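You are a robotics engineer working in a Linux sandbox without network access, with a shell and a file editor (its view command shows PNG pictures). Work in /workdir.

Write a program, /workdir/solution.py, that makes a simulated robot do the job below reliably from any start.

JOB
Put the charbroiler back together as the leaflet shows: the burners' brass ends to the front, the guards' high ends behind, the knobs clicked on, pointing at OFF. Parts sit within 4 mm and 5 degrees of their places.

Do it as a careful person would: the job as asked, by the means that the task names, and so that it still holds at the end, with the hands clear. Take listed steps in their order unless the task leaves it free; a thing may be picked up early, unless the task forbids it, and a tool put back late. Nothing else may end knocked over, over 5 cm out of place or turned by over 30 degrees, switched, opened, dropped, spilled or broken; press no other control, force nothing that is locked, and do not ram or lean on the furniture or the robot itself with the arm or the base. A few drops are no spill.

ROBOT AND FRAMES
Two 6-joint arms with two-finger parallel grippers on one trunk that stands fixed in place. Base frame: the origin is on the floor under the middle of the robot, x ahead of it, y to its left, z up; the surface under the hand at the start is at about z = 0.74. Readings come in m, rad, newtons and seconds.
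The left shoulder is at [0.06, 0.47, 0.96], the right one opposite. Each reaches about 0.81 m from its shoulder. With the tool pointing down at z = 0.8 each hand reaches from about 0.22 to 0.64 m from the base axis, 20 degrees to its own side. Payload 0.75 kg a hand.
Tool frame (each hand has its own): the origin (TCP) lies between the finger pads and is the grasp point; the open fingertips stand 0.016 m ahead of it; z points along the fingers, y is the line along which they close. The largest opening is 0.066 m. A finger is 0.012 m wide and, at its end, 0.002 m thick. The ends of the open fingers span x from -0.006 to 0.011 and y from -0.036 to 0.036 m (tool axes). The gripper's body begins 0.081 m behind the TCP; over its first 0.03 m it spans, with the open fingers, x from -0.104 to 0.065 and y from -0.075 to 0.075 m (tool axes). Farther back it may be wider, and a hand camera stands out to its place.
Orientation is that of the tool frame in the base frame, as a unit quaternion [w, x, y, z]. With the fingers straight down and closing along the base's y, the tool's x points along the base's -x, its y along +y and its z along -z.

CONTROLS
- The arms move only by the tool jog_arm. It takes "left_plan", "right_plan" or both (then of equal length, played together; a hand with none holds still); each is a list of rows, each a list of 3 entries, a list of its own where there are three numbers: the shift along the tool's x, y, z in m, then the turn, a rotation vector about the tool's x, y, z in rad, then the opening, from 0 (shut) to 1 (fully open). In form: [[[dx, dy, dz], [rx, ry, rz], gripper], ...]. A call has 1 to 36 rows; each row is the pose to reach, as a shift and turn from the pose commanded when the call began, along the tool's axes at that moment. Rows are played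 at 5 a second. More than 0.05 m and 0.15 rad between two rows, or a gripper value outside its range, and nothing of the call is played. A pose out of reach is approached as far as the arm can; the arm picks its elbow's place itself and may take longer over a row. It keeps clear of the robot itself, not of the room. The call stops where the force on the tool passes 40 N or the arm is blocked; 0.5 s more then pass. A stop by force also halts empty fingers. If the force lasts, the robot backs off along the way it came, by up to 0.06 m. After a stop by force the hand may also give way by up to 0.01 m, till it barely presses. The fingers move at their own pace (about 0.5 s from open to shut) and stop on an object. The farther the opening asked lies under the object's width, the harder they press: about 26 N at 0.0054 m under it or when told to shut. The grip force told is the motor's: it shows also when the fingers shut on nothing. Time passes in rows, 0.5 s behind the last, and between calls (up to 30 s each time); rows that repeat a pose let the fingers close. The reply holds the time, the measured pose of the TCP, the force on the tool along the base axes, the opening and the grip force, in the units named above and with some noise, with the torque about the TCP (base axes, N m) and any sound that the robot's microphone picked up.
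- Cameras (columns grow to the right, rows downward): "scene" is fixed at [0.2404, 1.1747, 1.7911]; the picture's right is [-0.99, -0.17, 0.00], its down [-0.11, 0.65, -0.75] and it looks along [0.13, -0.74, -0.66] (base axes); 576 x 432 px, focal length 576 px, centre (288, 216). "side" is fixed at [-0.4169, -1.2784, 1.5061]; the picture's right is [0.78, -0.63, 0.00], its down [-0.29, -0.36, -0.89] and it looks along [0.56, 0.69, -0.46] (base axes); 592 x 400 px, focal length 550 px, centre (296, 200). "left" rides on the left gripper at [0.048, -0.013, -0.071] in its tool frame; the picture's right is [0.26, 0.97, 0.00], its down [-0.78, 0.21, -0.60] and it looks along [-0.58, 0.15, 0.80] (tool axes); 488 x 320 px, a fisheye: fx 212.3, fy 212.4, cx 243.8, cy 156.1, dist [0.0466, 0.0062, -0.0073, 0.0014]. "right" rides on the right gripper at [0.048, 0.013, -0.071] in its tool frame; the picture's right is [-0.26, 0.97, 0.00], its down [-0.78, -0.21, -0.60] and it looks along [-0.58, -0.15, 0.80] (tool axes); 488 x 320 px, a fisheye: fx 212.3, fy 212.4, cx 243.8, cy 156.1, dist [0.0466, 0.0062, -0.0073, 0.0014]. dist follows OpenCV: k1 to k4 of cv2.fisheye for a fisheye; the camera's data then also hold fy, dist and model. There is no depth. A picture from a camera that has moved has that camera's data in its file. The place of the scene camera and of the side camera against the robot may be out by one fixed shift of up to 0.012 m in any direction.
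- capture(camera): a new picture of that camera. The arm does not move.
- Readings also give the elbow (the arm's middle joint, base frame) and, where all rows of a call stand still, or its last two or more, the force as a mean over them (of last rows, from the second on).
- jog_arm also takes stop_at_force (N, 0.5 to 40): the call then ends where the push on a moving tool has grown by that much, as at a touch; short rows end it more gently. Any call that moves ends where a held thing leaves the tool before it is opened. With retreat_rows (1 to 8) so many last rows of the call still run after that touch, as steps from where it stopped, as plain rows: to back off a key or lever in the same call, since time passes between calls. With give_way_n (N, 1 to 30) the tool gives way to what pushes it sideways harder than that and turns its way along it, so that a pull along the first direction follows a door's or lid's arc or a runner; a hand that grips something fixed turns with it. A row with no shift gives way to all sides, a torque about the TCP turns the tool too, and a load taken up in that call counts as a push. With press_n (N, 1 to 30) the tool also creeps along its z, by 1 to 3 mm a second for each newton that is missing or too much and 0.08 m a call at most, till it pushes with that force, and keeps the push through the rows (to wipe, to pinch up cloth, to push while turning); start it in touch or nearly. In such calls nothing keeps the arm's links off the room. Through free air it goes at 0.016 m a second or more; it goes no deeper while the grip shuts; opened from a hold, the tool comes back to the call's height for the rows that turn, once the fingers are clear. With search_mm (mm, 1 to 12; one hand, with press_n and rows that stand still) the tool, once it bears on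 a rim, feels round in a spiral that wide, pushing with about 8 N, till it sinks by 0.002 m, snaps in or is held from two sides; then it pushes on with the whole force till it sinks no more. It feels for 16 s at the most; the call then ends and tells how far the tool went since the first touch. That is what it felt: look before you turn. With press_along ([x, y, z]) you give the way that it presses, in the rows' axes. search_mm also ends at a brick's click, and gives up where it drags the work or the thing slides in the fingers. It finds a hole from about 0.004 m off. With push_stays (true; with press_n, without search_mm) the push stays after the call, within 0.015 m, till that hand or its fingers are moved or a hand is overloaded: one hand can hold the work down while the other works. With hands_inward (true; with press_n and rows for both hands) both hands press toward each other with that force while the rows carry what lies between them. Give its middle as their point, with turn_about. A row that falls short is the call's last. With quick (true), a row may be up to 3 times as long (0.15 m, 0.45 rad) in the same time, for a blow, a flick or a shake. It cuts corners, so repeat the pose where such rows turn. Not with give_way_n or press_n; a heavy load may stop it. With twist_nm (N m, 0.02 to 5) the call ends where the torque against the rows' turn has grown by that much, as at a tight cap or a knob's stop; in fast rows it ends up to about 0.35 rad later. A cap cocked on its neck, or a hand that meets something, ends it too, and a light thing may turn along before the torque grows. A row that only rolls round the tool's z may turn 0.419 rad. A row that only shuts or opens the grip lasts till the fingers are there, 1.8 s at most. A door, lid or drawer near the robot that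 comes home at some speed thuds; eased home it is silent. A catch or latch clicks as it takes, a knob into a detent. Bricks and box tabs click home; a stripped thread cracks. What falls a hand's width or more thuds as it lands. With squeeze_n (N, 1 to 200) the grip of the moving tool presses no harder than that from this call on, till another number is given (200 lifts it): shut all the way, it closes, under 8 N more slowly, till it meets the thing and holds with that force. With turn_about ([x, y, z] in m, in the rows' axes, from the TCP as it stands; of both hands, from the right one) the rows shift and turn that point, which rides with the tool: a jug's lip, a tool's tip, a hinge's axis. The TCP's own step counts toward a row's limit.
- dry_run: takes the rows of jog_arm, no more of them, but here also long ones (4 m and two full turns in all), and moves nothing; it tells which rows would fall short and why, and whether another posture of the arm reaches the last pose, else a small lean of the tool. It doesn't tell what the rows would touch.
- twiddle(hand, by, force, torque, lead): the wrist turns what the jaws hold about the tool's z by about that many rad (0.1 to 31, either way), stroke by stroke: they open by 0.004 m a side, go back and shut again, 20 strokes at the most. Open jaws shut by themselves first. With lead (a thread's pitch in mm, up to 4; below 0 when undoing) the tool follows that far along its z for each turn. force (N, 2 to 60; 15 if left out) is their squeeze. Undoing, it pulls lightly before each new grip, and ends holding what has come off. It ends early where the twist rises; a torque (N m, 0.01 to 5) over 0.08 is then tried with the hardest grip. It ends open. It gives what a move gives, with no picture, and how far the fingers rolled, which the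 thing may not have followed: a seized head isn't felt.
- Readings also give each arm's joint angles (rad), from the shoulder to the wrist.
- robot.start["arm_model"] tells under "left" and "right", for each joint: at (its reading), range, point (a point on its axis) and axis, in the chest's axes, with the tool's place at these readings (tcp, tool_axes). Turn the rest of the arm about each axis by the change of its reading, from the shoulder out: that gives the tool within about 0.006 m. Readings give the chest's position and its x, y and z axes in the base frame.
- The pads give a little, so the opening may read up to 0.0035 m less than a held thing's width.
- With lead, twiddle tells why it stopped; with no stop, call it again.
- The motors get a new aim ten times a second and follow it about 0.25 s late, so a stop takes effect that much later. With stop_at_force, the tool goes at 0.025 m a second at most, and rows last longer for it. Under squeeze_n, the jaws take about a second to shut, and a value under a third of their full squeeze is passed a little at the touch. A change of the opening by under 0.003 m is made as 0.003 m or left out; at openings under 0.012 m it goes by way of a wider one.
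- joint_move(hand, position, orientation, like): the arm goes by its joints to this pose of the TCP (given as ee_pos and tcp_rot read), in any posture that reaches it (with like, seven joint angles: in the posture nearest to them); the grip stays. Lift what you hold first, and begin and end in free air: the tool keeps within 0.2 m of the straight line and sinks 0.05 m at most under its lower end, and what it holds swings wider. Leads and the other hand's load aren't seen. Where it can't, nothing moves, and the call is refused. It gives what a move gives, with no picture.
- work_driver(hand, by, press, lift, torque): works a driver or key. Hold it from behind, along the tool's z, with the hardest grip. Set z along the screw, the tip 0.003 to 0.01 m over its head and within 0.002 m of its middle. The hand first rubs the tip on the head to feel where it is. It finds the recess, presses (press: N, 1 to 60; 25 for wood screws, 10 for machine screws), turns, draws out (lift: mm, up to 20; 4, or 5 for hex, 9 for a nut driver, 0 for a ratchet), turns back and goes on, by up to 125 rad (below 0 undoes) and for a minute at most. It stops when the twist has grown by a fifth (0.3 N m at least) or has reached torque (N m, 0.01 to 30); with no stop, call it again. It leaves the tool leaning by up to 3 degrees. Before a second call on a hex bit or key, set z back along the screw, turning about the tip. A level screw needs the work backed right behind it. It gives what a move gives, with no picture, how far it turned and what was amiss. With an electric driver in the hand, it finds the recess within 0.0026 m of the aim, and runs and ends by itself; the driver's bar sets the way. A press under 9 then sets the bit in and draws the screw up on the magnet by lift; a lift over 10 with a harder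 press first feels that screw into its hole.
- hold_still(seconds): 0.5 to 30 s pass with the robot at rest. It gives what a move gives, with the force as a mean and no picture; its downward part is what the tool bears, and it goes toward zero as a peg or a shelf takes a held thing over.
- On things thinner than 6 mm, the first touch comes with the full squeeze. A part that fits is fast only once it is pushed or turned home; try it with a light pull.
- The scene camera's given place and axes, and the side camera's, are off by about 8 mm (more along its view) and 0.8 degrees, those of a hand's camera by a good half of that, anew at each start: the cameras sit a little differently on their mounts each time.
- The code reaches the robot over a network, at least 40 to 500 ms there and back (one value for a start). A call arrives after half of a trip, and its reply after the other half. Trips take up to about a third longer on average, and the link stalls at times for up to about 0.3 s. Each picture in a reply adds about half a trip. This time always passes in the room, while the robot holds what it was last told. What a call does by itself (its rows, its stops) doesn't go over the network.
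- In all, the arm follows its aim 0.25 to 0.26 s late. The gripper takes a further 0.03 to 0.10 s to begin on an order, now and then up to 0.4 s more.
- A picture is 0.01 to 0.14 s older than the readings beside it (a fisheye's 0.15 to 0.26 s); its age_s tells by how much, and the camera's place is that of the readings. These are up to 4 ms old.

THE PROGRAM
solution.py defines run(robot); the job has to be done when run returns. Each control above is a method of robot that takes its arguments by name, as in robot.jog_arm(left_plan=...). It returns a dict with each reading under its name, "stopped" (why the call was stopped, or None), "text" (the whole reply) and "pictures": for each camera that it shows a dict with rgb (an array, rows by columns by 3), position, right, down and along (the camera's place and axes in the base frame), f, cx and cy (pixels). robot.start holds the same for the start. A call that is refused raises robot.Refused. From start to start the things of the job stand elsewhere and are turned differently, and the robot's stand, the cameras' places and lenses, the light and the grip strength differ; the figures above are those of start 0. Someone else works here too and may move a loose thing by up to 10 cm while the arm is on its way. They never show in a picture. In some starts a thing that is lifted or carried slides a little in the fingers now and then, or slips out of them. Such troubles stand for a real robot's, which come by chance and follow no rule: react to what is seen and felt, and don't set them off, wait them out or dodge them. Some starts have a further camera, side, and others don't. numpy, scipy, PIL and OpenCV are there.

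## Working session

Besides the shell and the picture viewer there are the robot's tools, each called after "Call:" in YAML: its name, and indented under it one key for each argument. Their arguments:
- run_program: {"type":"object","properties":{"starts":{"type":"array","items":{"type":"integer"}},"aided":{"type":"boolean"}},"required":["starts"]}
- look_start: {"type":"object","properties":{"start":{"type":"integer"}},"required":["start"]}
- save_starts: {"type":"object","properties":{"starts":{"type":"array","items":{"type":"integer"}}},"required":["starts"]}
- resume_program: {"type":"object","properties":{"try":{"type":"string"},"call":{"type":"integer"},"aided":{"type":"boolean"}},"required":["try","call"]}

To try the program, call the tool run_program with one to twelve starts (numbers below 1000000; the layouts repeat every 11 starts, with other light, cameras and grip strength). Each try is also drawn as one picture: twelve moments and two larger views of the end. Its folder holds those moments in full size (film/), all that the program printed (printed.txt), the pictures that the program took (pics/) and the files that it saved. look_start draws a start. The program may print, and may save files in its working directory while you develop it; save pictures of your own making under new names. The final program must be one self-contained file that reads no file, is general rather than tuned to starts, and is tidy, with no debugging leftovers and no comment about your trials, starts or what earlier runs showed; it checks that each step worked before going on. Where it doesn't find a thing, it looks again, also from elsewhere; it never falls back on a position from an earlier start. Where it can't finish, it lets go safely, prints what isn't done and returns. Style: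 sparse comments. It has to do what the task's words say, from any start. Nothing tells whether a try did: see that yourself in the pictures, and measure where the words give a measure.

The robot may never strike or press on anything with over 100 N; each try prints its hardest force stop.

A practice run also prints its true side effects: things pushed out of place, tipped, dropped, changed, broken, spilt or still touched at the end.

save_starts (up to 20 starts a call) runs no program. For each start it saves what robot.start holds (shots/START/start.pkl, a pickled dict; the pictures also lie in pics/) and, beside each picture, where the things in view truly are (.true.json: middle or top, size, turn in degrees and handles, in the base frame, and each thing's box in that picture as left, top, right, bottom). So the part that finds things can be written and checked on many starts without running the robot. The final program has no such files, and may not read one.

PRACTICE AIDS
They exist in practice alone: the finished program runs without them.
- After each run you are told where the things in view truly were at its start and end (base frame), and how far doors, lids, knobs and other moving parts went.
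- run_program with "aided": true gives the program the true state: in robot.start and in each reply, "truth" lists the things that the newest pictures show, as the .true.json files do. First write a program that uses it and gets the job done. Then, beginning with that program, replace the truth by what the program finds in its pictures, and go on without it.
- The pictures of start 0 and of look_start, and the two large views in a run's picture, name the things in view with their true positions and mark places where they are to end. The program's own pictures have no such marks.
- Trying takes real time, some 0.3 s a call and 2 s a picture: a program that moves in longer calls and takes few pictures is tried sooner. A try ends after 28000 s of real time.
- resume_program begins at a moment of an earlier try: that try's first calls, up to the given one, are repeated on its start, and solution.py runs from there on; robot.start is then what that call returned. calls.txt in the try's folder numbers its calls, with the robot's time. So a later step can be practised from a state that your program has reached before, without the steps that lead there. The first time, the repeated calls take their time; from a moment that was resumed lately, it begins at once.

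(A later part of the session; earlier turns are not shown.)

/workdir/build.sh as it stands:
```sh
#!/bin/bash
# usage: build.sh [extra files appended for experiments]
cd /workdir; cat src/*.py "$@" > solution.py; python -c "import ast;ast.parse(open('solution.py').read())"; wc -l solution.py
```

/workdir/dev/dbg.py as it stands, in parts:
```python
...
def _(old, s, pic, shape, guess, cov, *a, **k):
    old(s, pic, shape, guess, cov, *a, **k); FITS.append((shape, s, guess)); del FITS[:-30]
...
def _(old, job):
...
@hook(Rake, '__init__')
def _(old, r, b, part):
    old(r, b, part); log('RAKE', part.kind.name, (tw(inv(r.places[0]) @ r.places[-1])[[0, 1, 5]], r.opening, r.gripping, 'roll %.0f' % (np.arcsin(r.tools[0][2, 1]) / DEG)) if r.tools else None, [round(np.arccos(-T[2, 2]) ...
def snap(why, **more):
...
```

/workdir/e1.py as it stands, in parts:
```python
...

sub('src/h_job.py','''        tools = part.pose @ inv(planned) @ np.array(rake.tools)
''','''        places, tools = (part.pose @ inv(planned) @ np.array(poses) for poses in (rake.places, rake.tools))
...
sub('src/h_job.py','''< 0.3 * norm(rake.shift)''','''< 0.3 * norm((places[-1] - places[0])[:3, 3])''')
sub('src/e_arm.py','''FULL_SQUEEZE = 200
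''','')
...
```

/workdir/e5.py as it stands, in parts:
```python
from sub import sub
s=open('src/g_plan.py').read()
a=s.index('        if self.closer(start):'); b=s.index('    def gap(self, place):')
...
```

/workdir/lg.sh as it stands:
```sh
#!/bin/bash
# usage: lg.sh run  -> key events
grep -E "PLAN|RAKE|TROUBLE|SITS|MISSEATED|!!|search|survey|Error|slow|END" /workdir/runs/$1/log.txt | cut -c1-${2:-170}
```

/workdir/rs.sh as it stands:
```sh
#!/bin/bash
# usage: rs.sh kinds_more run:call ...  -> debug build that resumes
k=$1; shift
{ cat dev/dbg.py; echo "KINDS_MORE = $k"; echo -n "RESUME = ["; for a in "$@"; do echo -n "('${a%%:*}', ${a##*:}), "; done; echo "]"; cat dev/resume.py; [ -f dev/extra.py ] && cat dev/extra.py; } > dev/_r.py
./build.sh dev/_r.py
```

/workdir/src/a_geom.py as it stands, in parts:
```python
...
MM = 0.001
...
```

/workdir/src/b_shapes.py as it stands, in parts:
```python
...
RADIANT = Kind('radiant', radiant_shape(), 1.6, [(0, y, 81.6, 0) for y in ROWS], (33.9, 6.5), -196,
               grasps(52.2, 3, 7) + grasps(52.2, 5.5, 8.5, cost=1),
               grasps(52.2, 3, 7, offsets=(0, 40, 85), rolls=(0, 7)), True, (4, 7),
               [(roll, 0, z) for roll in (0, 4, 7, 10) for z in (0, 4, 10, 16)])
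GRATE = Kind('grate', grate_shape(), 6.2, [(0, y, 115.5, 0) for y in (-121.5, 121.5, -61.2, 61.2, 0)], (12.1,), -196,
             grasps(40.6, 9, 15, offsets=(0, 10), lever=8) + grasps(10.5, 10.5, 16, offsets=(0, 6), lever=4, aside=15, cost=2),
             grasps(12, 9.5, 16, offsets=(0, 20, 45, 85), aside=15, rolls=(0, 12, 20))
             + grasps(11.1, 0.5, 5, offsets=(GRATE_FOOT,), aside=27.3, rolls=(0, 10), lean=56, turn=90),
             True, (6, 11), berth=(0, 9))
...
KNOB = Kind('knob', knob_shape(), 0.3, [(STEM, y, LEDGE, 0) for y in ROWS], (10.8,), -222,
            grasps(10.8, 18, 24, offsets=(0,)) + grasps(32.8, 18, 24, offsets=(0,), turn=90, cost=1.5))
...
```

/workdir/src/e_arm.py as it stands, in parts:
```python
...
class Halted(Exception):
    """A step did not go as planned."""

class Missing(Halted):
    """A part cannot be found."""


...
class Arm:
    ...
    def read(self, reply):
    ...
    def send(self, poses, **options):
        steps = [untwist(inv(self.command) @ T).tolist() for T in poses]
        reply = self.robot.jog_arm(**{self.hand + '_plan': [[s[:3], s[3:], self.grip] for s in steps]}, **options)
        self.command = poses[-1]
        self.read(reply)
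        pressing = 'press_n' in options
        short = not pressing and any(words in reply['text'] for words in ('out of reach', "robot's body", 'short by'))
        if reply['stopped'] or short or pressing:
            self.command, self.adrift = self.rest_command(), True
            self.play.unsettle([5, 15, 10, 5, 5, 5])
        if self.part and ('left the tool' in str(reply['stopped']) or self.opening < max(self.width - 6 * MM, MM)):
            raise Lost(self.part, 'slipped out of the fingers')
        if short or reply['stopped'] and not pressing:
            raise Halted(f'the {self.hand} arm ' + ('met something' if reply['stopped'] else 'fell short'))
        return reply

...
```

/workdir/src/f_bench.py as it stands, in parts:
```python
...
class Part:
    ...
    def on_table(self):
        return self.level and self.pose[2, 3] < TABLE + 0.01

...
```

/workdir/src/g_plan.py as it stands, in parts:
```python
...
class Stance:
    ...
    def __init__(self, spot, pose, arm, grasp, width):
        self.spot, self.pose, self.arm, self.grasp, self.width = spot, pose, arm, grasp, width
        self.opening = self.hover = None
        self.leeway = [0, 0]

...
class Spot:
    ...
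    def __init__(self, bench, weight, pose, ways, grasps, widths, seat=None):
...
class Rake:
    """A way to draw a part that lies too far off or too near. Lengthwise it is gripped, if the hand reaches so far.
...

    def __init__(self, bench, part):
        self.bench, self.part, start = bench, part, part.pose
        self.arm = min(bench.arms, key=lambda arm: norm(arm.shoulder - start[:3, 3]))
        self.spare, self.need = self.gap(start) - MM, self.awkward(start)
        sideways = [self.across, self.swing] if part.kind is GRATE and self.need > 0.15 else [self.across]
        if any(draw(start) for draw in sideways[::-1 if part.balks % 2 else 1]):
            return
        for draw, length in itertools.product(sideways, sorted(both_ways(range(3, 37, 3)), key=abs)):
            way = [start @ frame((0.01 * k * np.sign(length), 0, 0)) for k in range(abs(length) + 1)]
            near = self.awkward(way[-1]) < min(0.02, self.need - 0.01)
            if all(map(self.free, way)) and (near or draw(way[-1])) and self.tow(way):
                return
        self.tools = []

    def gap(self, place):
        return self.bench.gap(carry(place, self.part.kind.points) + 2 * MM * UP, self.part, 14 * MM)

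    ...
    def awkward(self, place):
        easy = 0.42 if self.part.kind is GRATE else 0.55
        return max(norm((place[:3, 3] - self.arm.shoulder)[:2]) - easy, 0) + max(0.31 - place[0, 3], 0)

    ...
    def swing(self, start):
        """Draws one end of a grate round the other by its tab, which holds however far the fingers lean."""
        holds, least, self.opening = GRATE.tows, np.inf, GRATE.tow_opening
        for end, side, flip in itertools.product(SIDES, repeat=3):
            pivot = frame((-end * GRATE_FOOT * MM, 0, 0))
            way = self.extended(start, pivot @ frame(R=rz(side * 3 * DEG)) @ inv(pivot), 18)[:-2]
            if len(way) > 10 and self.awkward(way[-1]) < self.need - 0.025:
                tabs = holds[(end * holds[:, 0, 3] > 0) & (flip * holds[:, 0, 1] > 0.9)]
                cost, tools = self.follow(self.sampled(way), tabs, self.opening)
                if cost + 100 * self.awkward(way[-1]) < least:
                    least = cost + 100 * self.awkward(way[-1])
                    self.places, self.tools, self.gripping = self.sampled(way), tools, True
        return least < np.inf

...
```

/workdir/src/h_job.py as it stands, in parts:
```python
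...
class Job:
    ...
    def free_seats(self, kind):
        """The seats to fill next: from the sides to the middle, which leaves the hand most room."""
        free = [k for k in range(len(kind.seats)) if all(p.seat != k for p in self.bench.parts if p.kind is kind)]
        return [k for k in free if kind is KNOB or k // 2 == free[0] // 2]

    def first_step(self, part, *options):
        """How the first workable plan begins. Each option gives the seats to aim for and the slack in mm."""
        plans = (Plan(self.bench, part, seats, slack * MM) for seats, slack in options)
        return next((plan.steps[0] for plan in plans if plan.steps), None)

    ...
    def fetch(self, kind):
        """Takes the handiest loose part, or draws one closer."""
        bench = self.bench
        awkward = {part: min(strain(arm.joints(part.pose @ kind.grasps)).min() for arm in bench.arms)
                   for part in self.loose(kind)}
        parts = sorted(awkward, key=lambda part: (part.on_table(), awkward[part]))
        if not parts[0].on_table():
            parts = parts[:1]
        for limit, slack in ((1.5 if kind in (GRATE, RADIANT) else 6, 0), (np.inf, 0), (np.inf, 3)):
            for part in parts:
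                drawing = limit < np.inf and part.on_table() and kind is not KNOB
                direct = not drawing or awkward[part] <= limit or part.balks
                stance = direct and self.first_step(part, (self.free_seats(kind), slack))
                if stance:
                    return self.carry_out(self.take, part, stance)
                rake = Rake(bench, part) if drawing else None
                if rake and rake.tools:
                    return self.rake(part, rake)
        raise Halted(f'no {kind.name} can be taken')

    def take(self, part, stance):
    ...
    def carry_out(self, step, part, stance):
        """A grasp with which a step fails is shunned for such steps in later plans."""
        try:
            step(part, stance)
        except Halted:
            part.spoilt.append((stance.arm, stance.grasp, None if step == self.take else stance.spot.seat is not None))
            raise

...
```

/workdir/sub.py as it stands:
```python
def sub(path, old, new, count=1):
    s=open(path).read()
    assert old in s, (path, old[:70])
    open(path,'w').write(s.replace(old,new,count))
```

```bash
cd /workdir && cat > e6.py <<'E'
from sub import sub
sub('src/g_plan.py','if len(way) > 10 and self.awkward(way[-1]) < self.need - 0.025:','if len(way) > 10 and self.awkward(way[-1]) < self.need - 0.025 and self.gap(way[-1]) > 13 * MM:')
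sub('src/g_plan.py','''    def __init__(self, bench, part):
        self.bench, self.part, start = bench, part, part.pose
''','''    def __init__(self, bench, part, berth):
        self.bench, self.part, start = bench, part, part.pose
''')
sub('src/g_plan.py','self.spare, self.need = self.gap(start) - MM,','self.spare, self.need = min(self.gap(start) - MM, berth),')
sub('src/h_job.py','''        for limit, slack in ((1.5 if kind in (GRATE, RADIANT) else 6, 0), (np.inf, 0), (np.inf, 3)):
            for part in parts:
                drawing = limit < np.inf and part.on_table() and kind is not KNOB
                direct = not drawing or awkward[part] <= limit or part.balks
                stance = direct and self.first_step(part, (self.free_seats(kind), slack))
                if stance:
                    return self.carry_out(self.take, part, stance)
                rake = Rake(bench, part) if drawing else None
                if rake and rake.tools:
                    return self.rake(part, rake)
        raise Halted(f'no {kind.name} can be taken')
''','''        for limit, slack, berth in ((1.5 if kind in (GRATE, RADIANT) else 6, 0, 13), (np.inf, 0, 3), (np.inf, 3, -3)):
            for part in parts:
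                direct = awkward[part] <= limit or part.balks or kind is KNOB or not part.on_table()
                stance = direct and self.first_step(part, (self.free_seats(kind), slack))
                if stance:
                    return self.carry_out(self.take, part, stance)
                rake = part.on_table() and kind is not KNOB and Rake(bench, part, berth * MM)
                if rake and rake.tools:
                    return self.rake(part, rake)
        raise Stuck(f'no {kind.name} can be taken')
''')
sub('src/e_arm.py','''class Missing(Halted):
    """A part cannot be found."""''','''class Stuck(Halted):
    """A part cannot be found or taken."""''')
s=open('src/h_job.py').read().replace('Missing','Stuck'); open('src/h_job.py','w').write(s)
sub('dev/dbg.py','''def _(old, r, b, part):
    old(r, b, part);''','''def _(old, r, b, part, berth):
    old(r, b, part, berth);''')
E
PYTHONPATH=. python3 e6.py && (OMP_NUM_THREADS=1 K=grate,radiant python3 t18.py 2 3 4 5 6 7 > /tmp/a.txt & OMP_NUM_THREADS=1 K=grate,radiant python3 t18.py 8 9 10 11 12 > /tmp/b.txt; wait; cat /tmp/a.txt /tmp/b.txt | uniq | sed 's/\(grinf \)\+/grinf /g'); ./rs.sh 1 031_start52:591 031_start47:611 031_start41:654
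```

```text
2 ra3 ra5R ra2 <90H33> ra6R ra3 gr3 gr7R gr4 grinf <40T0> gr1 grinf <140T0> gr7R gr4 <89S24> grinf <120T0> gr6 | route 44 14s max 1.6 plan 7s max 0.7
3 ra2 ra4R ra1 <120T7> ra3 gr3 gr6R gr3 gr0 grinf <130T0> gr4R gr2 <60S33> grinf <120T12> grinf <180T0> gr2 | route 42 13s max 1.5 plan 11s max 2.7
4 ra4R ra1 ra8 <110H33> ra4R ra1 gr2 gr9R gr6 gr3 grinf <150T0> gr8 <89S24> grinf <90T0> grinf <180T0> gr5R gr2 | route 42 15s max 1.4 plan 10s max 1.3
5 ra1 ra5R ra2 <70T7> ra1 gr3 gr5R gr2 gr1 grinf <110T0> gr4R gr0 <240T20> gr4R gr2 | route 43 10s max 1.0 plan 10s max 2.2
6 ra2 ra4R ra1 ra3 grinf <40T20> gr2 gr6R gr3 gr0 grinf <150T0> gr5R gr2 grinf <90T0> grinf <170T0> gr5R gr2 | route 43 12s max 1.3 plan 14s max 4.8
7 ra4R ra1 ra7R ra3 <160H42> ra4R ra0 gr2 gr8 gr0 grinf <150T0> gr1 <89S32> grinf <90T0> grinf <170T0> gr2 | route 40 10s max 1.3 plan 7s max 1.1
8 ra2 ra6R ra3 <120H33> ra2 gr4 gr6R gr3 gr3 <210T12> gr4R gr1 <89S33> grinf <240T0> gr8R gr5 | route 44 10s max 1.3 plan 6s max 0.8
9 ra1 ra5R ra2 <100T7> ra1 gr2 gr5R gr2 gr1 grinf <120T0> gr3R gr0 grinf <180T0> gr8R gr2 | route 43 10s max 1.2 plan 9s max 1.7
10 ra2 ra4R ra1 <100T7> ra3 gr8R gr2 gr6R gr3 gr0 grinf <100T0> gr4R gr1 <66S13> grinf <150T0> gr5 | route 43 11s max 1.7 plan 11s max 2.9
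11 ra4R ra1 ra5R ra2 ra5R ra0 gr2 gr4 gr0 grinf <150T0> gr1 <60B10> <89S49> grinf <30T12> grinf <190T0> gr0 | route 40 10s max 1.1 plan 9s max 2.0
12 ra3 ra4R ra1 <110H33> ra3R ra1 gr2 gr7R gr4 grinf gr0 grinf <100T0> gr2 <220T20> gr1 | route 38 12s max 1.5 plan 8s max 1.3
2421 solution.py
```

Call:
resume_program:
  try: "031_start52"
  call: 591
  aided: true

```text
start 52: the program ran to its end; ended at 1794 s after 167 calls; force stops 0; side effects: none; picture: runs/033_start52/film.png
truly, at the start (base frame, m): tube burner middle [0.307, 0.322, 0.752], turned 2.0 degrees; flame radiant middle [0.522, 0.364, 0.753], turned -5.0 degrees; tube burner middle [0.387, 0.345, 0.752], turned -4.0 degrees; flame radiant middle [0.604, 0.335, 0.753], turned 3.0 degrees; tube burner middle [0.449, 0.371, 0.752], turned 3.0 degrees; flame radiant middle [0.699, 0.343, 0.753], turned 6.0 degrees; cast iron grate middle [0.281, -0.293, 0.752], turned 164.0 degrees; cast iron grate middle [0.414, -0.3, 0.752], turned -3.0 degrees; cast iron grate middle [0.511, -0.307, 0.752], turned -5.0 degrees; cast iron grate middle [0.641, -0.29, 0.752], turned -164.0 degrees; cast iron grate middle [0.769, -0.313, 0.752], turned 9.0 degrees; splash guard middle [0.528, 0.517, 0.781], turned -90.0 degrees; splash guard middle [0.544, 0.64, 0.781], turned -130.0 degrees; grease trough middle [0.654, -0.486, 0.76], turned 176.0 degrees; gas knob middle [0.364, -0.475, 0.755], turned -72.0 degrees; gas knob middle [0.494, -0.549, 0.755], turned -112.0 degrees
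truly, at the end (base frame, m): flame radiant middle [0.569, 0.129, 0.835], turned -90.0 degrees; flame radiant middle [0.569, -0.07, 0.835], turned -90.0 degrees; flame radiant middle [0.57, 0.031, 0.835], turned 90.0 degrees; cast iron grate middle [0.571, -0.092, 0.868], turned -90.0 degrees; cast iron grate middle [0.571, 0.151, 0.868], turned -90.0 degrees; cast iron grate middle [0.571, -0.031, 0.868], turned -90.0 degrees; cast iron grate middle [0.571, 0.09, 0.868], turned -89.0 degrees; cast iron grate middle [0.57, 0.03, 0.868], turned 90.0 degrees; splash guard middle [0.528, 0.517, 0.781], turned -90.0 degrees; splash guard middle [0.544, 0.64, 0.781], turned -130.0 degrees; grease trough middle [0.654, -0.486, 0.76], turned 176.0 degrees; gas knob middle [0.364, -0.475, 0.755], turned -72.0 degrees; gas knob middle [0.494, -0.549, 0.755], turned -112.0 degrees; gas knob middle [0.461, -0.476, 0.755], turned -115.0 degrees; charbroiler middle [0.509, 0.03, 0.855], turned -90.0 degrees
a grate does not hang right in the fingers
seated 335000 calls 167 sim 1794 cpu 82
```

Call:
resume_program:
  try: "031_start47"
  call: 611
  aided: true

```text
start 47: the program ran to its end; ended at 1704 s after 115 calls; force stops 0; side effects: none; picture: runs/034_start47/film.png
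truly, at the start (base frame, m): tube burner middle [0.25, 0.279, 0.752], turned 4.0 degrees; flame radiant middle [0.479, 0.31, 0.753], turned -4.0 degrees; tube burner middle [0.338, 0.29, 0.752], turned 7.0 degrees; flame radiant middle [0.562, 0.313, 0.753], turned 3.0 degrees; tube burner middle [0.4, 0.328, 0.752], turned -5.0 degrees; flame radiant middle [0.7, 0.314, 0.753], turned -170.0 degrees; cast iron grate middle [0.246, -0.357, 0.752], turned 9.0 degrees; cast iron grate middle [0.382, -0.367, 0.752], turned 5.0 degrees; cast iron grate middle [0.475, -0.338, 0.752], turned 1.0 degrees; cast iron grate middle [0.586, -0.339, 0.752], turned -2.0 degrees; cast iron grate middle [0.75, -0.237, 0.752], turned -178.0 degrees; splash guard middle [0.456, 0.466, 0.781], turned -92.0 degrees; splash guard middle [0.403, 0.566, 0.781], turned -107.0 degrees; grease trough middle [0.67, -0.588, 0.76], turned -28.0 degrees; gas knob middle [0.287, -0.523, 0.755], turned 56.0 degrees; gas knob middle [0.362, -0.54, 0.755], turned -63.0 degrees
truly, at the end (base frame, m): tube burner middle [0.519, 0.079, 0.802], turned -90.0 degrees; flame radiant middle [0.519, 0.079, 0.835], turned -90.0 degrees; tube burner middle [0.521, -0.02, 0.802], turned -90.0 degrees; flame radiant middle [0.521, -0.12, 0.835], turned -90.0 degrees; tube burner middle [0.519, -0.12, 0.802], turned -90.0 degrees; flame radiant middle [0.519, -0.019, 0.835], turned -90.0 degrees; cast iron grate middle [0.521, -0.141, 0.868], turned 90.0 degrees; cast iron grate middle [0.521, 0.101, 0.868], turned -90.0 degrees; cast iron grate middle [0.521, -0.082, 0.868], turned -89.0 degrees; cast iron grate middle [0.52, 0.041, 0.868], turned 91.0 degrees; cast iron grate middle [0.521, -0.021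, 0.868], turned 90.0 degrees; splash guard middle [0.456, 0.466, 0.781], turned -92.0 degrees; splash guard middle [0.403, 0.566, 0.781], turned -107.0 degrees; grease trough middle [0.67, -0.588, 0.76], turned -28.0 degrees; gas knob middle [0.287, -0.523, 0.755], turned 56.0 degrees; gas knob middle [0.362, -0.54, 0.755], turned -63.0 degrees
the right arm met something
the right arm met something
seated 335000 calls 115 sim 1703 cpu 45
```

```bash
cd /workdir && for r in $(ls runs | tail -2); do echo $r; ./lg.sh $r 170 | head -20; grep -E "fingers|measure" runs/$r/log.txt | head -12 | cut -c1-150; done
```

```text
033_start52
   0 RAKE grate (array([ 34.1,  82.4, -45. ]), 0.026000000000000002, True, 'roll -10') [33, 26, 24, 24, 24, 13]
  16 RAKE grate (array([-72.5, 270.5,   0. ]), 0.026000000000000002, True, 'roll 0') [40, 40, 40, 40, 40, 40, 40, 40, 40, 40, 40]
  30 PLAN grate [ 446. -276.  740.] cost 7.3 0.3s seat 4 r p24 r0 o0 w41 t6 z0 op5.0 h50 | r p24 r0 o0 w41 t0 z0 op5.0 h50 | l p40 r0 o0 w41 t0 z0 op5.0 h50 | l p40 r0 o0
  45 PLAN grate [ 440. -276.  789.] cost 6.1 0.2s seat 4 r p24 r-1 o0 w41 t0 z0 op5.0 h50 | l p40 r0 o0 w41 t0 z0 op5.0 h50 | l p40 r0 o0 w41 t0 z0 op5.0 h26
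  57 PLAN grate [371.  68. 820.] cost 3.2 0.2s seat 4 l p40 r0 o0 w41 t0 z0 op5.0 h50 | l p40 r0 o0 w41 t0 z0 op5.0 h26
  70 PLAN grate [374.  64. 876.] cost 2.2 0.1s seat 4 l p40 r-0 o1 w41 t0 z0 op5.0 h26
  96 MISSEATED grate [ -2.2  -0.6   6.6 -10.4  -1.4  -1. ] true-mine [ 0.9 -0.7 -0.7] yaw 0.9
  96 PLAN grate [567.  34. 862.] cost 6.9 0.2s seat 4 l p40 r0 o1 w10 t11 z0 op5.0 h50 | l p40 r0 o1 w10 t0 z0 op5.0 h26
 112 TROUBLE a grate does not hang right in the fingers
 131 search 0 found; missing {'grate': 1} []
 131 search near [('grate', array([567.,  31., 862.]), False, 'true-mine [1.  0.5 0.2] yaw -0.4')]
 131 PLAN grate [567.  31. 862.] cost 5.1 0.2s seat 4 l p40 r0 o-0 w41 t-6 z0 op5.0 h50 | l p40 r0 o-0 w41 t0 z0 op5.0 h26
 147 PLAN grate [564.  30. 907.] cost 3.2 0.1s seat 4 l p39 r0 o0 w41 t0 z0 op5.0 h26
 167 SITS grate [ 0.5 -0.5  0.   0.   0.  -0. ] true-mine [0.1 0.7 0.7] yaw 0.0
 167 END sim 1794 s cpu 82 s
   5 measure grate True n467 s0.68 d [0.5 3.  0.  0.  0.  0.5] true-mine [ 0.7 -1.2  0.2] yaw -0.0
   9 fingers 0.0 -> 12.6 F26 moved [ 1.5 -0.  -0.5 -0.1  0.6  0. ]
  16 measure grate True n538 s0.65 d [  5.1 -34.9   0.    0.    0.   14.7] true-mine [ 0.7 -0.4  0.2] yaw 0.3
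  20 measure grate True n532 s0.54 d [ 1.3 -0.3  0.   0.   0.   0.2] true-mine [-0.6 -0.   0.2] yaw 0.1
  24 fingers 0.0 -> 10.9 F26 moved [ 0.1 -0.2 -0.2  0.   0.2 -0.1]
  30 measure grate True n528 s0.59 d [  4.6 -12.8   0.    0.    0.   -0.7] true-mine [-0.7  1.2  0.2] yaw -0.1
  33 measure grate True n1010 s0.57 d [-1.3  1.7  0.   0.   0.  -0.1] true-mine [ 0.6 -0.5  0.2] yaw -0.0
  35 measure grate True n992 s0.57 d [-0.   0.3  0.   0.   0.   0. ] true-mine [ 0.6 -0.8  0.2] yaw -0.1
  42 fingers 0.0 -> 41.8 F26 moved [-0.5 -0.1  0.  -0.  -0.2  0.1]
  57 measure grate True n910 s0.55 d [ 0.4 -2.1  0.   0.   0.  -0.4] true-mine [ 0.7 -0.5  0.7] yaw 0.4
  61 measure grate True n1086 s0.59 d [ 0.4 -0.3  0.   0.   0.   0. ] true-mine [ 0.3 -0.2  0.7] yaw 0.4
  63 measure grate True n963 s0.63 d [-0.3  0.2  0.   0.   0.  -0.1] true-mine [ 0.6 -0.3  0.7] yaw 0.5
034_start47
   0 RAKE grate (array([ 15.6,  58.3, -30. ]), 0.026000000000000002, True, 'roll 10') [33, 24, 16, 13, 13]
   9 !! jog_arm stopped in row 24 (right hand): the held thing left the tool; the commanded pose is now the measured one right joints allow a turn about the tool's z of: 
  12 RAKE grate (array([-120.,    0.,    0.]), 0.026000000000000002, True, 'roll 12') [27, 27, 27, 27, 27]
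  24 PLAN grate [ 652. -320.  740.] cost inf 0.0s seat None 
  24 RAKE grate (array([ 22.2,  68.5, -36. ]), 0.026000000000000002, True, 'roll 10') [13, 13, 13, 13, 13]
  35 !! jog_arm stopped in row 32 (right hand): the held thing left the tool; the commanded pose is now the measured one right joints allow a turn about the tool's z of: 
  38 PLAN grate [ 627. -299.  740.] cost inf 0.1s seat None 
  38 RAKE grate (array([-60.,  -0.,   0.]), 0.026000000000000002, True, 'roll 0') [8, 8, 8]
  50 PLAN grate [ 588. -340.  740.] cost inf 0.0s seat None 
  50 RAKE grate (array([-75. , 129.9,   0. ]), 0.026000000000000002, True, 'roll 0') [0, 0, 0, 0, 0, 0]
  61 PLAN grate [ 443. -313.  740.] cost 2.0 0.1s seat 4 r p40 r0 o-0 w41 t0 z0 op5.0 h50 | r p40 r0 o-0 w41 t0 z0 op5.0 h26
  77 PLAN grate [ 441. -311.  790.] cost 0.4 0.1s seat 4 r p41 r0 o0 w41 t0 z0 op5.0 h26
 115 SITS grate [ 1.6 -0.8  0.   0.   0.   0.3] true-mine [ 0.  -0.6  0.7] yaw -0.3
 115 END sim 1703 s cpu 45 s
   4 measure grate True n881 s0.63 d [ 0.8 -0.1  0.   0.   0.  -0.3] true-mine [0.  0.4 0.2] yaw -0.1
   7 fingers 0.0 -> 12.7 F34 moved [0.3 0.6 0.2 0.  0.1 0.7]
   9 !! jog_arm stopped in row 24 (right hand): the held thing left the tool; the commanded pose is now the measured one right joints allow a turn abo
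  12 measure grate True n838 s0.60 d [ 6.6 -1.   0.   0.   0.  -0.2] true-mine [-0.1 -0.3  0.2] yaw 0.1
  17 measure grate True n576 s0.54 d [-0.3  0.1  0.   0.   0.  -0.2] true-mine [ 0.1 -0.4  0.2] yaw 0.3
  20 fingers 0.0 -> 12.4 F34 moved [-0.   0.1 -0.   0.   0.1  0.2]
  24 measure grate True n614 s0.61 d [ 5.3  0.7  0.   0.   0.  -0.6] true-mine [-0.6 -0.4  0.2] yaw -0.1
  27 measure grate True n834 s0.57 d [-0.3  0.5  0.   0.   0.  -0. ] true-mine [-0.3 -1.   0.2] yaw -0.1
  34 fingers 0.0 -> 12.7 F33 moved [ 0.3  0.7  0.  -0.1 -0.   0.3]
  35 !! jog_arm stopped in row 32 (right hand): the held thing left the tool; the commanded pose is now the measured one right joints allow a turn abo
  38 measure grate True n809 s0.59 d [ 3.9 -3.2  0.   0.   0.   0.5] true-mine [ 0.4 -0.5  0.2] yaw 0.3
  42 measure grate True n594 s0.57 d [ 0.9 -0.2  0.   0.   0.   0. ] true-mine [-0.5 -0.3  0.2] yaw 0.3
```

```bash
cd /workdir && python3 - <<'E'
import sys; sys.path.insert(0,'.')
from sub import sub
sub('src/e_arm.py','''            raise Halted(f'the {self.hand} arm ' + ('met something' if reply['stopped'] else 'fell short'))''','''            raise Halted(f'the {self.hand} arm ' + ('was stopped' if reply['stopped'] else 'fell short'))''')
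E
./build.sh dev/dbg.py; cat lg.sh
```

```text
2396 solution.py
#!/bin/bash
# usage: lg.sh run  -> key events
grep -E "PLAN|RAKE|TROUBLE|SITS|MISSEATED|!!|search|survey|Error|slow|END" /workdir/runs/$1/log.txt | cut -c1-${2:-170}
```

Call:
run_program:
  starts: [55,56,57,58,59,60,61,62]
  aided: true

```text
start 55: the program ran to its end; ended at 1967 s after 948 calls; force stops 0; side effects: none; picture: runs/035_start55/film.png
truly, at the start (base frame, m): tube burner middle [0.237, 0.181, 0.752], turned -20.0 degrees; flame radiant middle [0.477, 0.206, 0.753], turned -3.0 degrees; tube burner middle [0.328, 0.224, 0.752], turned -9.0 degrees; flame radiant middle [0.56, 0.234, 0.753], turned 1.0 degrees; tube burner middle [0.406, 0.188, 0.752], turned 3.0 degrees; flame radiant middle [0.652, 0.233, 0.753], turned -169.0 degrees; cast iron grate middle [0.282, -0.463, 0.752], turned 10.0 degrees; cast iron grate middle [0.38, -0.46, 0.752], turned 0.0 degrees; cast iron grate middle [0.472, -0.457, 0.752], turned -2.0 degrees; cast iron grate middle [0.615, -0.457, 0.752], turned 2.0 degrees; cast iron grate middle [0.743, -0.365, 0.752], turned -160.0 degrees; splash guard middle [0.389, 0.393, 0.781], turned -93.0 degrees; splash guard middle [0.561, 0.514, 0.781], turned 57.0 degrees; grease trough middle [0.542, -0.752, 0.76], turned 164.0 degrees; gas knob middle [0.332, -0.68, 0.755], turned -136.0 degrees; gas knob middle [0.392, -0.64, 0.755], turned -90.0 degrees
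truly, at the end (base frame, m): tube burner middle [0.52, -0.12, 0.802], turned -90.0 degrees; flame radiant middle [0.521, -0.219, 0.835], turned -90.0 degrees; tube burner middle [0.519, -0.22, 0.802], turned -91.0 degrees; flame radiant middle [0.521, -0.022, 0.835], turned -90.0 degrees; tube burner middle [0.519, -0.021, 0.802], turned -91.0 degrees; flame radiant middle [0.521, -0.119, 0.835], turned -90.0 degrees; cast iron grate middle [0.521, -0.24, 0.868], turned -90.0 degrees; cast iron grate middle [0.521, 0.001, 0.868], turned -90.0 degrees; cast iron grate middle [0.521, -0.181, 0.868], turned -90.0 degrees; cast iron grate middle [0.521, -0.059, 0.868], turned -90.0 degrees; cast iron grate middle [0.521, -0.121, 0.868], turned -90.0 degrees; splash guard middle [0.52, 0.039, 0.927], turned -90.0 degrees; splash guard middle [0.521, -0.279, 0.927], turned -90.0 degrees; grease trough middle [0.354, -0.12, 0.82], turned -90.0 degrees; gas knob middle [0.288, -0.12, 0.836], turned -90.0 degrees; gas knob middle [0.288, -0.22, 0.836], turned -90.0 degrees
all parts are in place
seated 335213 calls 948 sim 1967 cpu 240

start 56: the program ran to its end; ended at 2034 s after 1044 calls; force stops 0; side effects: none; picture: runs/035_start56/film.png
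truly, at the start (base frame, m): tube burner middle [0.245, 0.263, 0.752], turned 27.0 degrees; flame radiant middle [0.474, 0.268, 0.753], turned -2.0 degrees; tube burner middle [0.343, 0.282, 0.752], turned -4.0 degrees; flame radiant middle [0.598, 0.252, 0.753], turned -4.0 degrees; tube burner middle [0.412, 0.251, 0.752], turned -1.0 degrees; flame radiant middle [0.678, 0.281, 0.753], turned 0.0 degrees; cast iron grate middle [0.263, -0.385, 0.752], turned 16.0 degrees; cast iron grate middle [0.374, -0.42, 0.752], turned -1.0 degrees; cast iron grate middle [0.467, -0.388, 0.752], turned 8.0 degrees; cast iron grate middle [0.573, -0.449, 0.752], turned 4.0 degrees; cast iron grate middle [0.698, -0.442, 0.752], turned 14.0 degrees; splash guard middle [0.441, 0.417, 0.781], turned -91.0 degrees; splash guard middle [0.367, 0.533, 0.781], turned -91.0 degrees; grease trough middle [0.626, -0.686, 0.76], turned -145.0 degrees; gas knob middle [0.267, -0.552, 0.755], turned -175.0 degrees; gas knob middle [0.35, -0.628, 0.755], turned -92.0 degrees
truly, at the end (base frame, m): tube burner middle [0.521, -0.07, 0.802], turned -91.0 degrees; flame radiant middle [0.519, 0.029, 0.835], turned 90.0 degrees; tube burner middle [0.521, -0.169, 0.802], turned -90.0 degrees; flame radiant middle [0.52, -0.169, 0.835], turned -90.0 degrees; tube burner middle [0.519, 0.03, 0.802], turned -91.0 degrees; flame radiant middle [0.521, -0.071, 0.835], turned -90.0 degrees; cast iron grate middle [0.519, -0.19, 0.868], turned 90.0 degrees; cast iron grate middle [0.52, 0.05, 0.868], turned -90.0 degrees; cast iron grate middle [0.521, -0.131, 0.868], turned -90.0 degrees; cast iron grate middle [0.521, -0.009, 0.868], turned 90.0 degrees; cast iron grate middle [0.52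, -0.07, 0.868], turned 90.0 degrees; splash guard middle [0.52, 0.089, 0.927], turned -90.0 degrees; splash guard middle [0.521, -0.229, 0.927], turned -90.0 degrees; grease trough middle [0.354, -0.082, 0.83], turned -90.0 degrees; gas knob middle [0.288, -0.07, 0.836], turned -90.0 degrees; gas knob middle [0.288, -0.17, 0.836], turned -91.0 degrees
a radiant is not where it was seen
the fingers missed a trough
a trough has swung in the fingers
all parts are in place
seated 335213 calls 1044 sim 2034 cpu 273

start 57: the program ran to its end; ended at 2137 s after 960 calls; force stops 0; side effects: none; picture: runs/035_start57/film.png
truly, at the start (base frame, m): tube burner middle [0.272, 0.256, 0.752], turned 3.0 degrees; flame radiant middle [0.53, 0.305, 0.753], turned 0.0 degrees; tube burner middle [0.367, 0.326, 0.752], turned 20.0 degrees; flame radiant middle [0.615, 0.333, 0.753], turned 5.0 degrees; tube burner middle [0.46, 0.319, 0.752], turned 3.0 degrees; flame radiant middle [0.692, 0.31, 0.753], turned 0.0 degrees; cast iron grate middle [0.331, -0.361, 0.752], turned 2.0 degrees; cast iron grate middle [0.431, -0.348, 0.752], turned -5.0 degrees; cast iron grate middle [0.529, -0.345, 0.752], turned 1.0 degrees; cast iron grate middle [0.628, -0.352, 0.752], turned -5.0 degrees; cast iron grate middle [0.762, -0.427, 0.752], turned 26.0 degrees; splash guard middle [0.467, 0.497, 0.781], turned -85.0 degrees; splash guard middle [0.473, 0.629, 0.781], turned 111.0 degrees; grease trough middle [0.663, -0.637, 0.76], turned -1.0 degrees; gas knob middle [0.323, -0.551, 0.755], turned -104.0 degrees; gas knob middle [0.457, -0.526, 0.755], turned -109.0 degrees
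truly, at the end (base frame, m): tube burner middle [0.57, 0.08, 0.802], turned -89.0 degrees; flame radiant middle [0.569, 0.079, 0.835], turned 90.0 degrees; tube burner middle [0.571, -0.119, 0.802], turned -90.0 degrees; flame radiant middle [0.571, -0.119, 0.835], turned -90.0 degrees; tube burner middle [0.571, -0.02, 0.802], turned -91.0 degrees; flame radiant middle [0.571, -0.021, 0.835], turned -90.0 degrees; cast iron grate middle [0.571, -0.14, 0.868], turned 90.0 degrees; cast iron grate middle [0.57, 0.101, 0.868], turned -90.0 degrees; cast iron grate middle [0.571, -0.08, 0.868], turned -90.0 degrees; cast iron grate middle [0.57, 0.04, 0.868], turned -90.0 degrees; cast iron grate middle [0.571, -0.019, 0.868], turned 90.0 degrees; splash guard middle [0.571, -0.179, 0.927], turned -90.0 degrees; splash guard middle [0.571, 0.139, 0.927], turned -90.0 degrees; grease trough middle [0.404, -0.02, 0.82], turned 90.0 degrees; gas knob middle [0.338, -0.12, 0.836], turned -90.0 degrees; gas knob middle [0.338, -0.02, 0.836], turned -90.0 degrees
all parts are in place
seated 335213 calls 960 sim 2137 cpu 256

start 58: the program ran to its end; ended at 1967 s after 940 calls; force stops 0; side effects: none; picture: runs/035_start58/film.png
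truly, at the start (base frame, m): tube burner middle [0.25, 0.279, 0.752], turned 4.0 degrees; flame radiant middle [0.479, 0.31, 0.753], turned -4.0 degrees; tube burner middle [0.338, 0.29, 0.752], turned 7.0 degrees; flame radiant middle [0.562, 0.313, 0.753], turned 3.0 degrees; tube burner middle [0.4, 0.328, 0.752], turned -5.0 degrees; flame radiant middle [0.7, 0.314, 0.753], turned -170.0 degrees; cast iron grate middle [0.245, -0.357, 0.752], turned 9.0 degrees; cast iron grate middle [0.381, -0.367, 0.752], turned 5.0 degrees; cast iron grate middle [0.475, -0.338, 0.752], turned 1.0 degrees; cast iron grate middle [0.586, -0.339, 0.752], turned -2.0 degrees; cast iron grate middle [0.75, -0.237, 0.752], turned -178.0 degrees; splash guard middle [0.456, 0.465, 0.781], turned -92.0 degrees; splash guard middle [0.404, 0.566, 0.781], turned -107.0 degrees; grease trough middle [0.67, -0.588, 0.76], turned -28.0 degrees; gas knob middle [0.287, -0.523, 0.755], turned 56.0 degrees; gas knob middle [0.362, -0.54, 0.755], turned -63.0 degrees
truly, at the end (base frame, m): tube burner middle [0.521, -0.021, 0.802], turned -90.0 degrees; flame radiant middle [0.521, 0.079, 0.835], turned -90.0 degrees; tube burner middle [0.519, 0.079, 0.802], turned -90.0 degrees; flame radiant middle [0.52, -0.12, 0.835], turned -90.0 degrees; tube burner middle [0.519, -0.121, 0.802], turned -90.0 degrees; flame radiant middle [0.52, -0.02, 0.835], turned -90.0 degrees; cast iron grate middle [0.521, -0.14, 0.868], turned 90.0 degrees; cast iron grate middle [0.521, 0.101, 0.868], turned -90.0 degrees; cast iron grate middle [0.521, -0.081, 0.868], turned -90.0 degrees; cast iron grate middle [0.521, 0.041, 0.868], turned 90.0 degrees; cast iron grate middle [0.521, -0.019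, 0.868], turned 90.0 degrees; splash guard middle [0.521, -0.179, 0.927], turned -90.0 degrees; splash guard middle [0.522, 0.139, 0.927], turned -90.0 degrees; grease trough middle [0.354, -0.022, 0.82], turned 89.0 degrees; gas knob middle [0.288, 0.08, 0.836], turned -90.0 degrees; gas knob middle [0.288, -0.12, 0.836], turned -90.0 degrees
a burner is not where it was seen
the right arm was stopped
all parts are in place
seated 335213 calls 940 sim 1967 cpu 270

start 59: the program ran to its end; ended at 2133 s after 1043 calls; force stops 0; side effects: none; picture: runs/035_start59/film.png
truly, at the start (base frame, m): tube burner middle [0.266, 0.234, 0.752], turned -9.0 degrees; flame radiant middle [0.516, 0.248, 0.753], turned -2.0 degrees; tube burner middle [0.35, 0.264, 0.752], turned -10.0 degrees; flame radiant middle [0.609, 0.263, 0.753], turned -2.0 degrees; tube burner middle [0.435, 0.287, 0.752], turned 6.0 degrees; flame radiant middle [0.684, 0.277, 0.753], turned 3.0 degrees; cast iron grate middle [0.319, -0.397, 0.752], turned -14.0 degrees; cast iron grate middle [0.437, -0.408, 0.752], turned -5.0 degrees; cast iron grate middle [0.525, -0.411, 0.752], turned 0.0 degrees; cast iron grate middle [0.607, -0.384, 0.752], turned -3.0 degrees; cast iron grate middle [0.772, -0.473, 0.752], turned 153.0 degrees; splash guard middle [0.516, 0.425, 0.781], turned -93.0 degrees; splash guard middle [0.523, 0.554, 0.781], turned -98.0 degrees; grease trough middle [0.442, -0.672, 0.76], turned -166.0 degrees; gas knob middle [0.325, -0.561, 0.755], turned -91.0 degrees; gas knob middle [0.413, -0.587, 0.755], turned 176.0 degrees
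truly, at the end (base frame, m): flame radiant middle [0.571, -0.169, 0.835], turned -90.0 degrees; tube burner middle [0.57, -0.169, 0.802], turned -90.0 degrees; flame radiant middle [0.57, 0.031, 0.835], turned 90.0 degrees; tube burner middle [0.57, -0.071, 0.802], turned -90.0 degrees; flame radiant middle [0.57, -0.07, 0.835], turned -90.0 degrees; cast iron grate middle [0.571, -0.011, 0.868], turned -90.0 degrees; cast iron grate middle [0.571, -0.191, 0.868], turned 90.0 degrees; cast iron grate middle [0.57, 0.049, 0.868], turned 90.0 degrees; cast iron grate middle [0.571, -0.131, 0.868], turned -90.0 degrees; cast iron grate middle [0.571, -0.07, 0.868], turned 90.0 degrees; splash guard middle [0.572, -0.229, 0.927], turned -90.0 degrees; splash guard middle [0.572, 0.089, 0.927], turned -90.0 degrees; grease trough middle [0.405, -0.071, 0.82], turned -90.0 degrees; gas knob middle [0.338, -0.17, 0.836], turned -90.0 degrees; gas knob middle [0.338, -0.07, 0.836], turned -90.0 degrees; gas knob middle [0.338, 0.03, 0.836], turned -90.0 degrees
a burner slipped out of the fingers
a grate is not where it was seen
the right arm was stopped
all parts are in place
seated 335213 calls 1043 sim 2133 cpu 286

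start 60: the program ran to its end; ended at 2211 s after 985 calls; force stops 1, the hardest at 49 N; side effects: none; picture: runs/035_start60/film.png
truly, at the start (base frame, m): tube burner middle [0.264, 0.413, 0.752], turned 11.0 degrees; flame radiant middle [0.47, 0.36, 0.753], turned 0.0 degrees; tube burner middle [0.337, 0.391, 0.752], turned -1.0 degrees; flame radiant middle [0.563, 0.355, 0.753], turned -1.0 degrees; tube burner middle [0.39, 0.333, 0.752], turned 7.0 degrees; flame radiant middle [0.658, 0.344, 0.753], turned -2.0 degrees; cast iron grate middle [0.258, -0.324, 0.752], turned -14.0 degrees; cast iron grate middle [0.378, -0.315, 0.752], turned 4.0 degrees; cast iron grate middle [0.474, -0.302, 0.752], turned -1.0 degrees; cast iron grate middle [0.555, -0.303, 0.752], turned 3.0 degrees; cast iron grate middle [0.697, -0.304, 0.752], turned 21.0 degrees; splash guard middle [0.457, 0.551, 0.781], turned -103.0 degrees; splash guard middle [0.439, 0.67, 0.781], turned -100.0 degrees; grease trough middle [0.698, -0.546, 0.76], turned 89.0 degrees; gas knob middle [0.334, -0.548, 0.755], turned -69.0 degrees; gas knob middle [0.397, -0.505, 0.755], turned -80.0 degrees
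truly, at the end (base frame, m): tube burner middle [0.519, -0.069, 0.802], turned -90.0 degrees; flame radiant middle [0.519, 0.129, 0.835], turned -90.0 degrees; tube burner middle [0.519, 0.03, 0.802], turned -90.0 degrees; flame radiant middle [0.52, -0.069, 0.835], turned -90.0 degrees; tube burner middle [0.519, 0.129, 0.802], turned -90.0 degrees; flame radiant middle [0.521, 0.031, 0.835], turned 90.0 degrees; cast iron grate middle [0.521, -0.091, 0.868], turned 90.0 degrees; cast iron grate middle [0.521, 0.151, 0.868], turned -90.0 degrees; cast iron grate middle [0.521, -0.031, 0.868], turned -90.0 degrees; cast iron grate middle [0.52, 0.09, 0.868], turned -90.0 degrees; cast iron grate middle [0.521, 0.03, 0.868], turned -90.0 degrees; splash guard middle [0.521, 0.189, 0.927], turned -90.0 degrees; splash guard middle [0.521, -0.129, 0.927], turned -90.0 degrees; grease trough middle [0.355, 0.031, 0.82], turned 90.0 degrees; gas knob middle [0.288, 0.03, 0.836], turned -91.0 degrees; gas knob middle [0.288, -0.07, 0.836], turned -90.0 degrees
a radiant is not where it was seen
a trough did not follow the fingers
a knob does not snap onto its stem
all parts are in place
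seated 335213 calls 985 sim 2211 cpu 254

start 61: the program ran to its end; ended at 1799 s after 929 calls; force stops 0; side effects: none; picture: runs/035_start61/film.png
truly, at the start (base frame, m): tube burner middle [0.263, 0.283, 0.752], turned 171.0 degrees; flame radiant middle [0.473, 0.283, 0.753], turned -1.0 degrees; tube burner middle [0.343, 0.322, 0.752], turned -2.0 degrees; flame radiant middle [0.548, 0.3, 0.753], turned -2.0 degrees; tube burner middle [0.405, 0.297, 0.752], turned 6.0 degrees; flame radiant middle [0.652, 0.382, 0.753], turned 12.0 degrees; cast iron grate middle [0.236, -0.345, 0.752], turned -1.0 degrees; cast iron grate middle [0.36, -0.356, 0.752], turned 8.0 degrees; cast iron grate middle [0.472, -0.344, 0.752], turned -7.0 degrees; cast iron grate middle [0.699, -0.322, 0.752], turned 93.0 degrees; cast iron grate middle [0.697, -0.423, 0.752], turned 97.0 degrees; splash guard middle [0.418, 0.48, 0.781], turned -93.0 degrees; splash guard middle [0.426, 0.543, 0.781], turned -89.0 degrees; grease trough middle [0.609, -0.603, 0.76], turned -15.0 degrees; gas knob middle [0.244, -0.509, 0.755], turned -144.0 degrees; gas knob middle [0.38, -0.572, 0.755], turned 119.0 degrees
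truly, at the end (base frame, m): flame radiant middle [0.519, 0.078, 0.835], turned 90.0 degrees; tube burner middle [0.519, -0.121, 0.802], turned -90.0 degrees; flame radiant middle [0.519, -0.119, 0.835], turned 90.0 degrees; tube burner middle [0.521, 0.08, 0.802], turned -90.0 degrees; flame radiant middle [0.52, -0.019, 0.835], turned 90.0 degrees; cast iron grate middle [0.521, -0.141, 0.868], turned 90.0 degrees; cast iron grate middle [0.52, 0.1, 0.868], turned -90.0 degrees; cast iron grate middle [0.52, -0.081, 0.868], turned -90.0 degrees; cast iron grate middle [0.521, -0.019, 0.868], turned 90.0 degrees; cast iron grate middle [0.521, 0.039, 0.868], turned -90.0 degrees; splash guard middle [0.52, 0.139, 0.927], turned -90.0 degrees; splash guard middle [0.521, -0.179, 0.927], turned -90.0 degrees; grease trough middle [0.355, -0.022, 0.82], turned 90.0 degrees; gas knob middle [0.288, 0.08, 0.836], turned -90.0 degrees; gas knob middle [0.288, -0.12, 0.836], turned -91.0 degrees; gas knob middle [0.288, -0.02, 0.836], turned -90.0 degrees
all parts are in place
seated 335213 calls 929 sim 1799 cpu 239

start 62: the program ran to its end; ended at 2379 s after 1134 calls; force stops 0; side effects: none; picture: runs/035_start62/film.png
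truly, at the start (base frame, m): tube burner middle [0.243, 0.202, 0.752], turned -1.0 degrees; flame radiant middle [0.525, 0.209, 0.753], turned 3.0 degrees; tube burner middle [0.397, 0.243, 0.752], turned 0.0 degrees; flame radiant middle [0.611, 0.183, 0.753], turned 5.0 degrees; tube burner middle [0.448, 0.224, 0.752], turned -5.0 degrees; flame radiant middle [0.702, 0.22, 0.753], turned -1.0 degrees; cast iron grate middle [0.33, -0.451, 0.752], turned 11.0 degrees; cast iron grate middle [0.433, -0.432, 0.752], turned 2.0 degrees; cast iron grate middle [0.514, -0.468, 0.752], turned -2.0 degrees; cast iron grate middle [0.62, -0.445, 0.752], turned -4.0 degrees; cast iron grate middle [0.769, -0.457, 0.752], turned -9.0 degrees; splash guard middle [0.568, 0.373, 0.781], turned -84.0 degrees; splash guard middle [0.467, 0.457, 0.781], turned -85.0 degrees; grease trough middle [0.588, -0.708, 0.76], turned -94.0 degrees; gas knob middle [0.283, -0.617, 0.755], turned 109.0 degrees; gas knob middle [0.423, -0.626, 0.755], turned -123.0 degrees
truly, at the end (base frame, m): flame radiant middle [0.571, -0.219, 0.835], turned -90.0 degrees; tube burner middle [0.57, -0.119, 0.802], turned -90.0 degrees; tube burner middle [0.57, -0.021, 0.802], turned -90.0 degrees; flame radiant middle [0.569, -0.119, 0.835], turned -90.0 degrees; cast iron grate middle [0.57, -0.241, 0.868], turned -90.0 degrees; cast iron grate middle [0.571, 0.001, 0.868], turned -90.0 degrees; cast iron grate middle [0.571, -0.181, 0.868], turned -90.0 degrees; cast iron grate middle [0.57, -0.06, 0.868], turned -90.0 degrees; cast iron grate middle [0.571, -0.12, 0.868], turned -90.0 degrees; splash guard middle [0.571, 0.039, 0.927], turned -90.0 degrees; splash guard middle [0.571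, -0.279, 0.927], turned -90.0 degrees; grease trough middle [0.403, -0.121, 0.82], turned -90.0 degrees; gas knob middle [0.338, -0.22, 0.836], turned -91.0 degrees; gas knob middle [0.338, -0.12, 0.836], turned -90.0 degrees; gas knob middle [0.338, -0.02, 0.836], turned -89.0 degrees
a burner is not where it was seen
the fingers did not get down beside a burner
a radiant slipped out of the fingers
the right arm was stopped
a guard caught on its wall
a guard caught on its wall
all parts are in place
seated 335213 calls 1134 sim 2379 cpu 331
```

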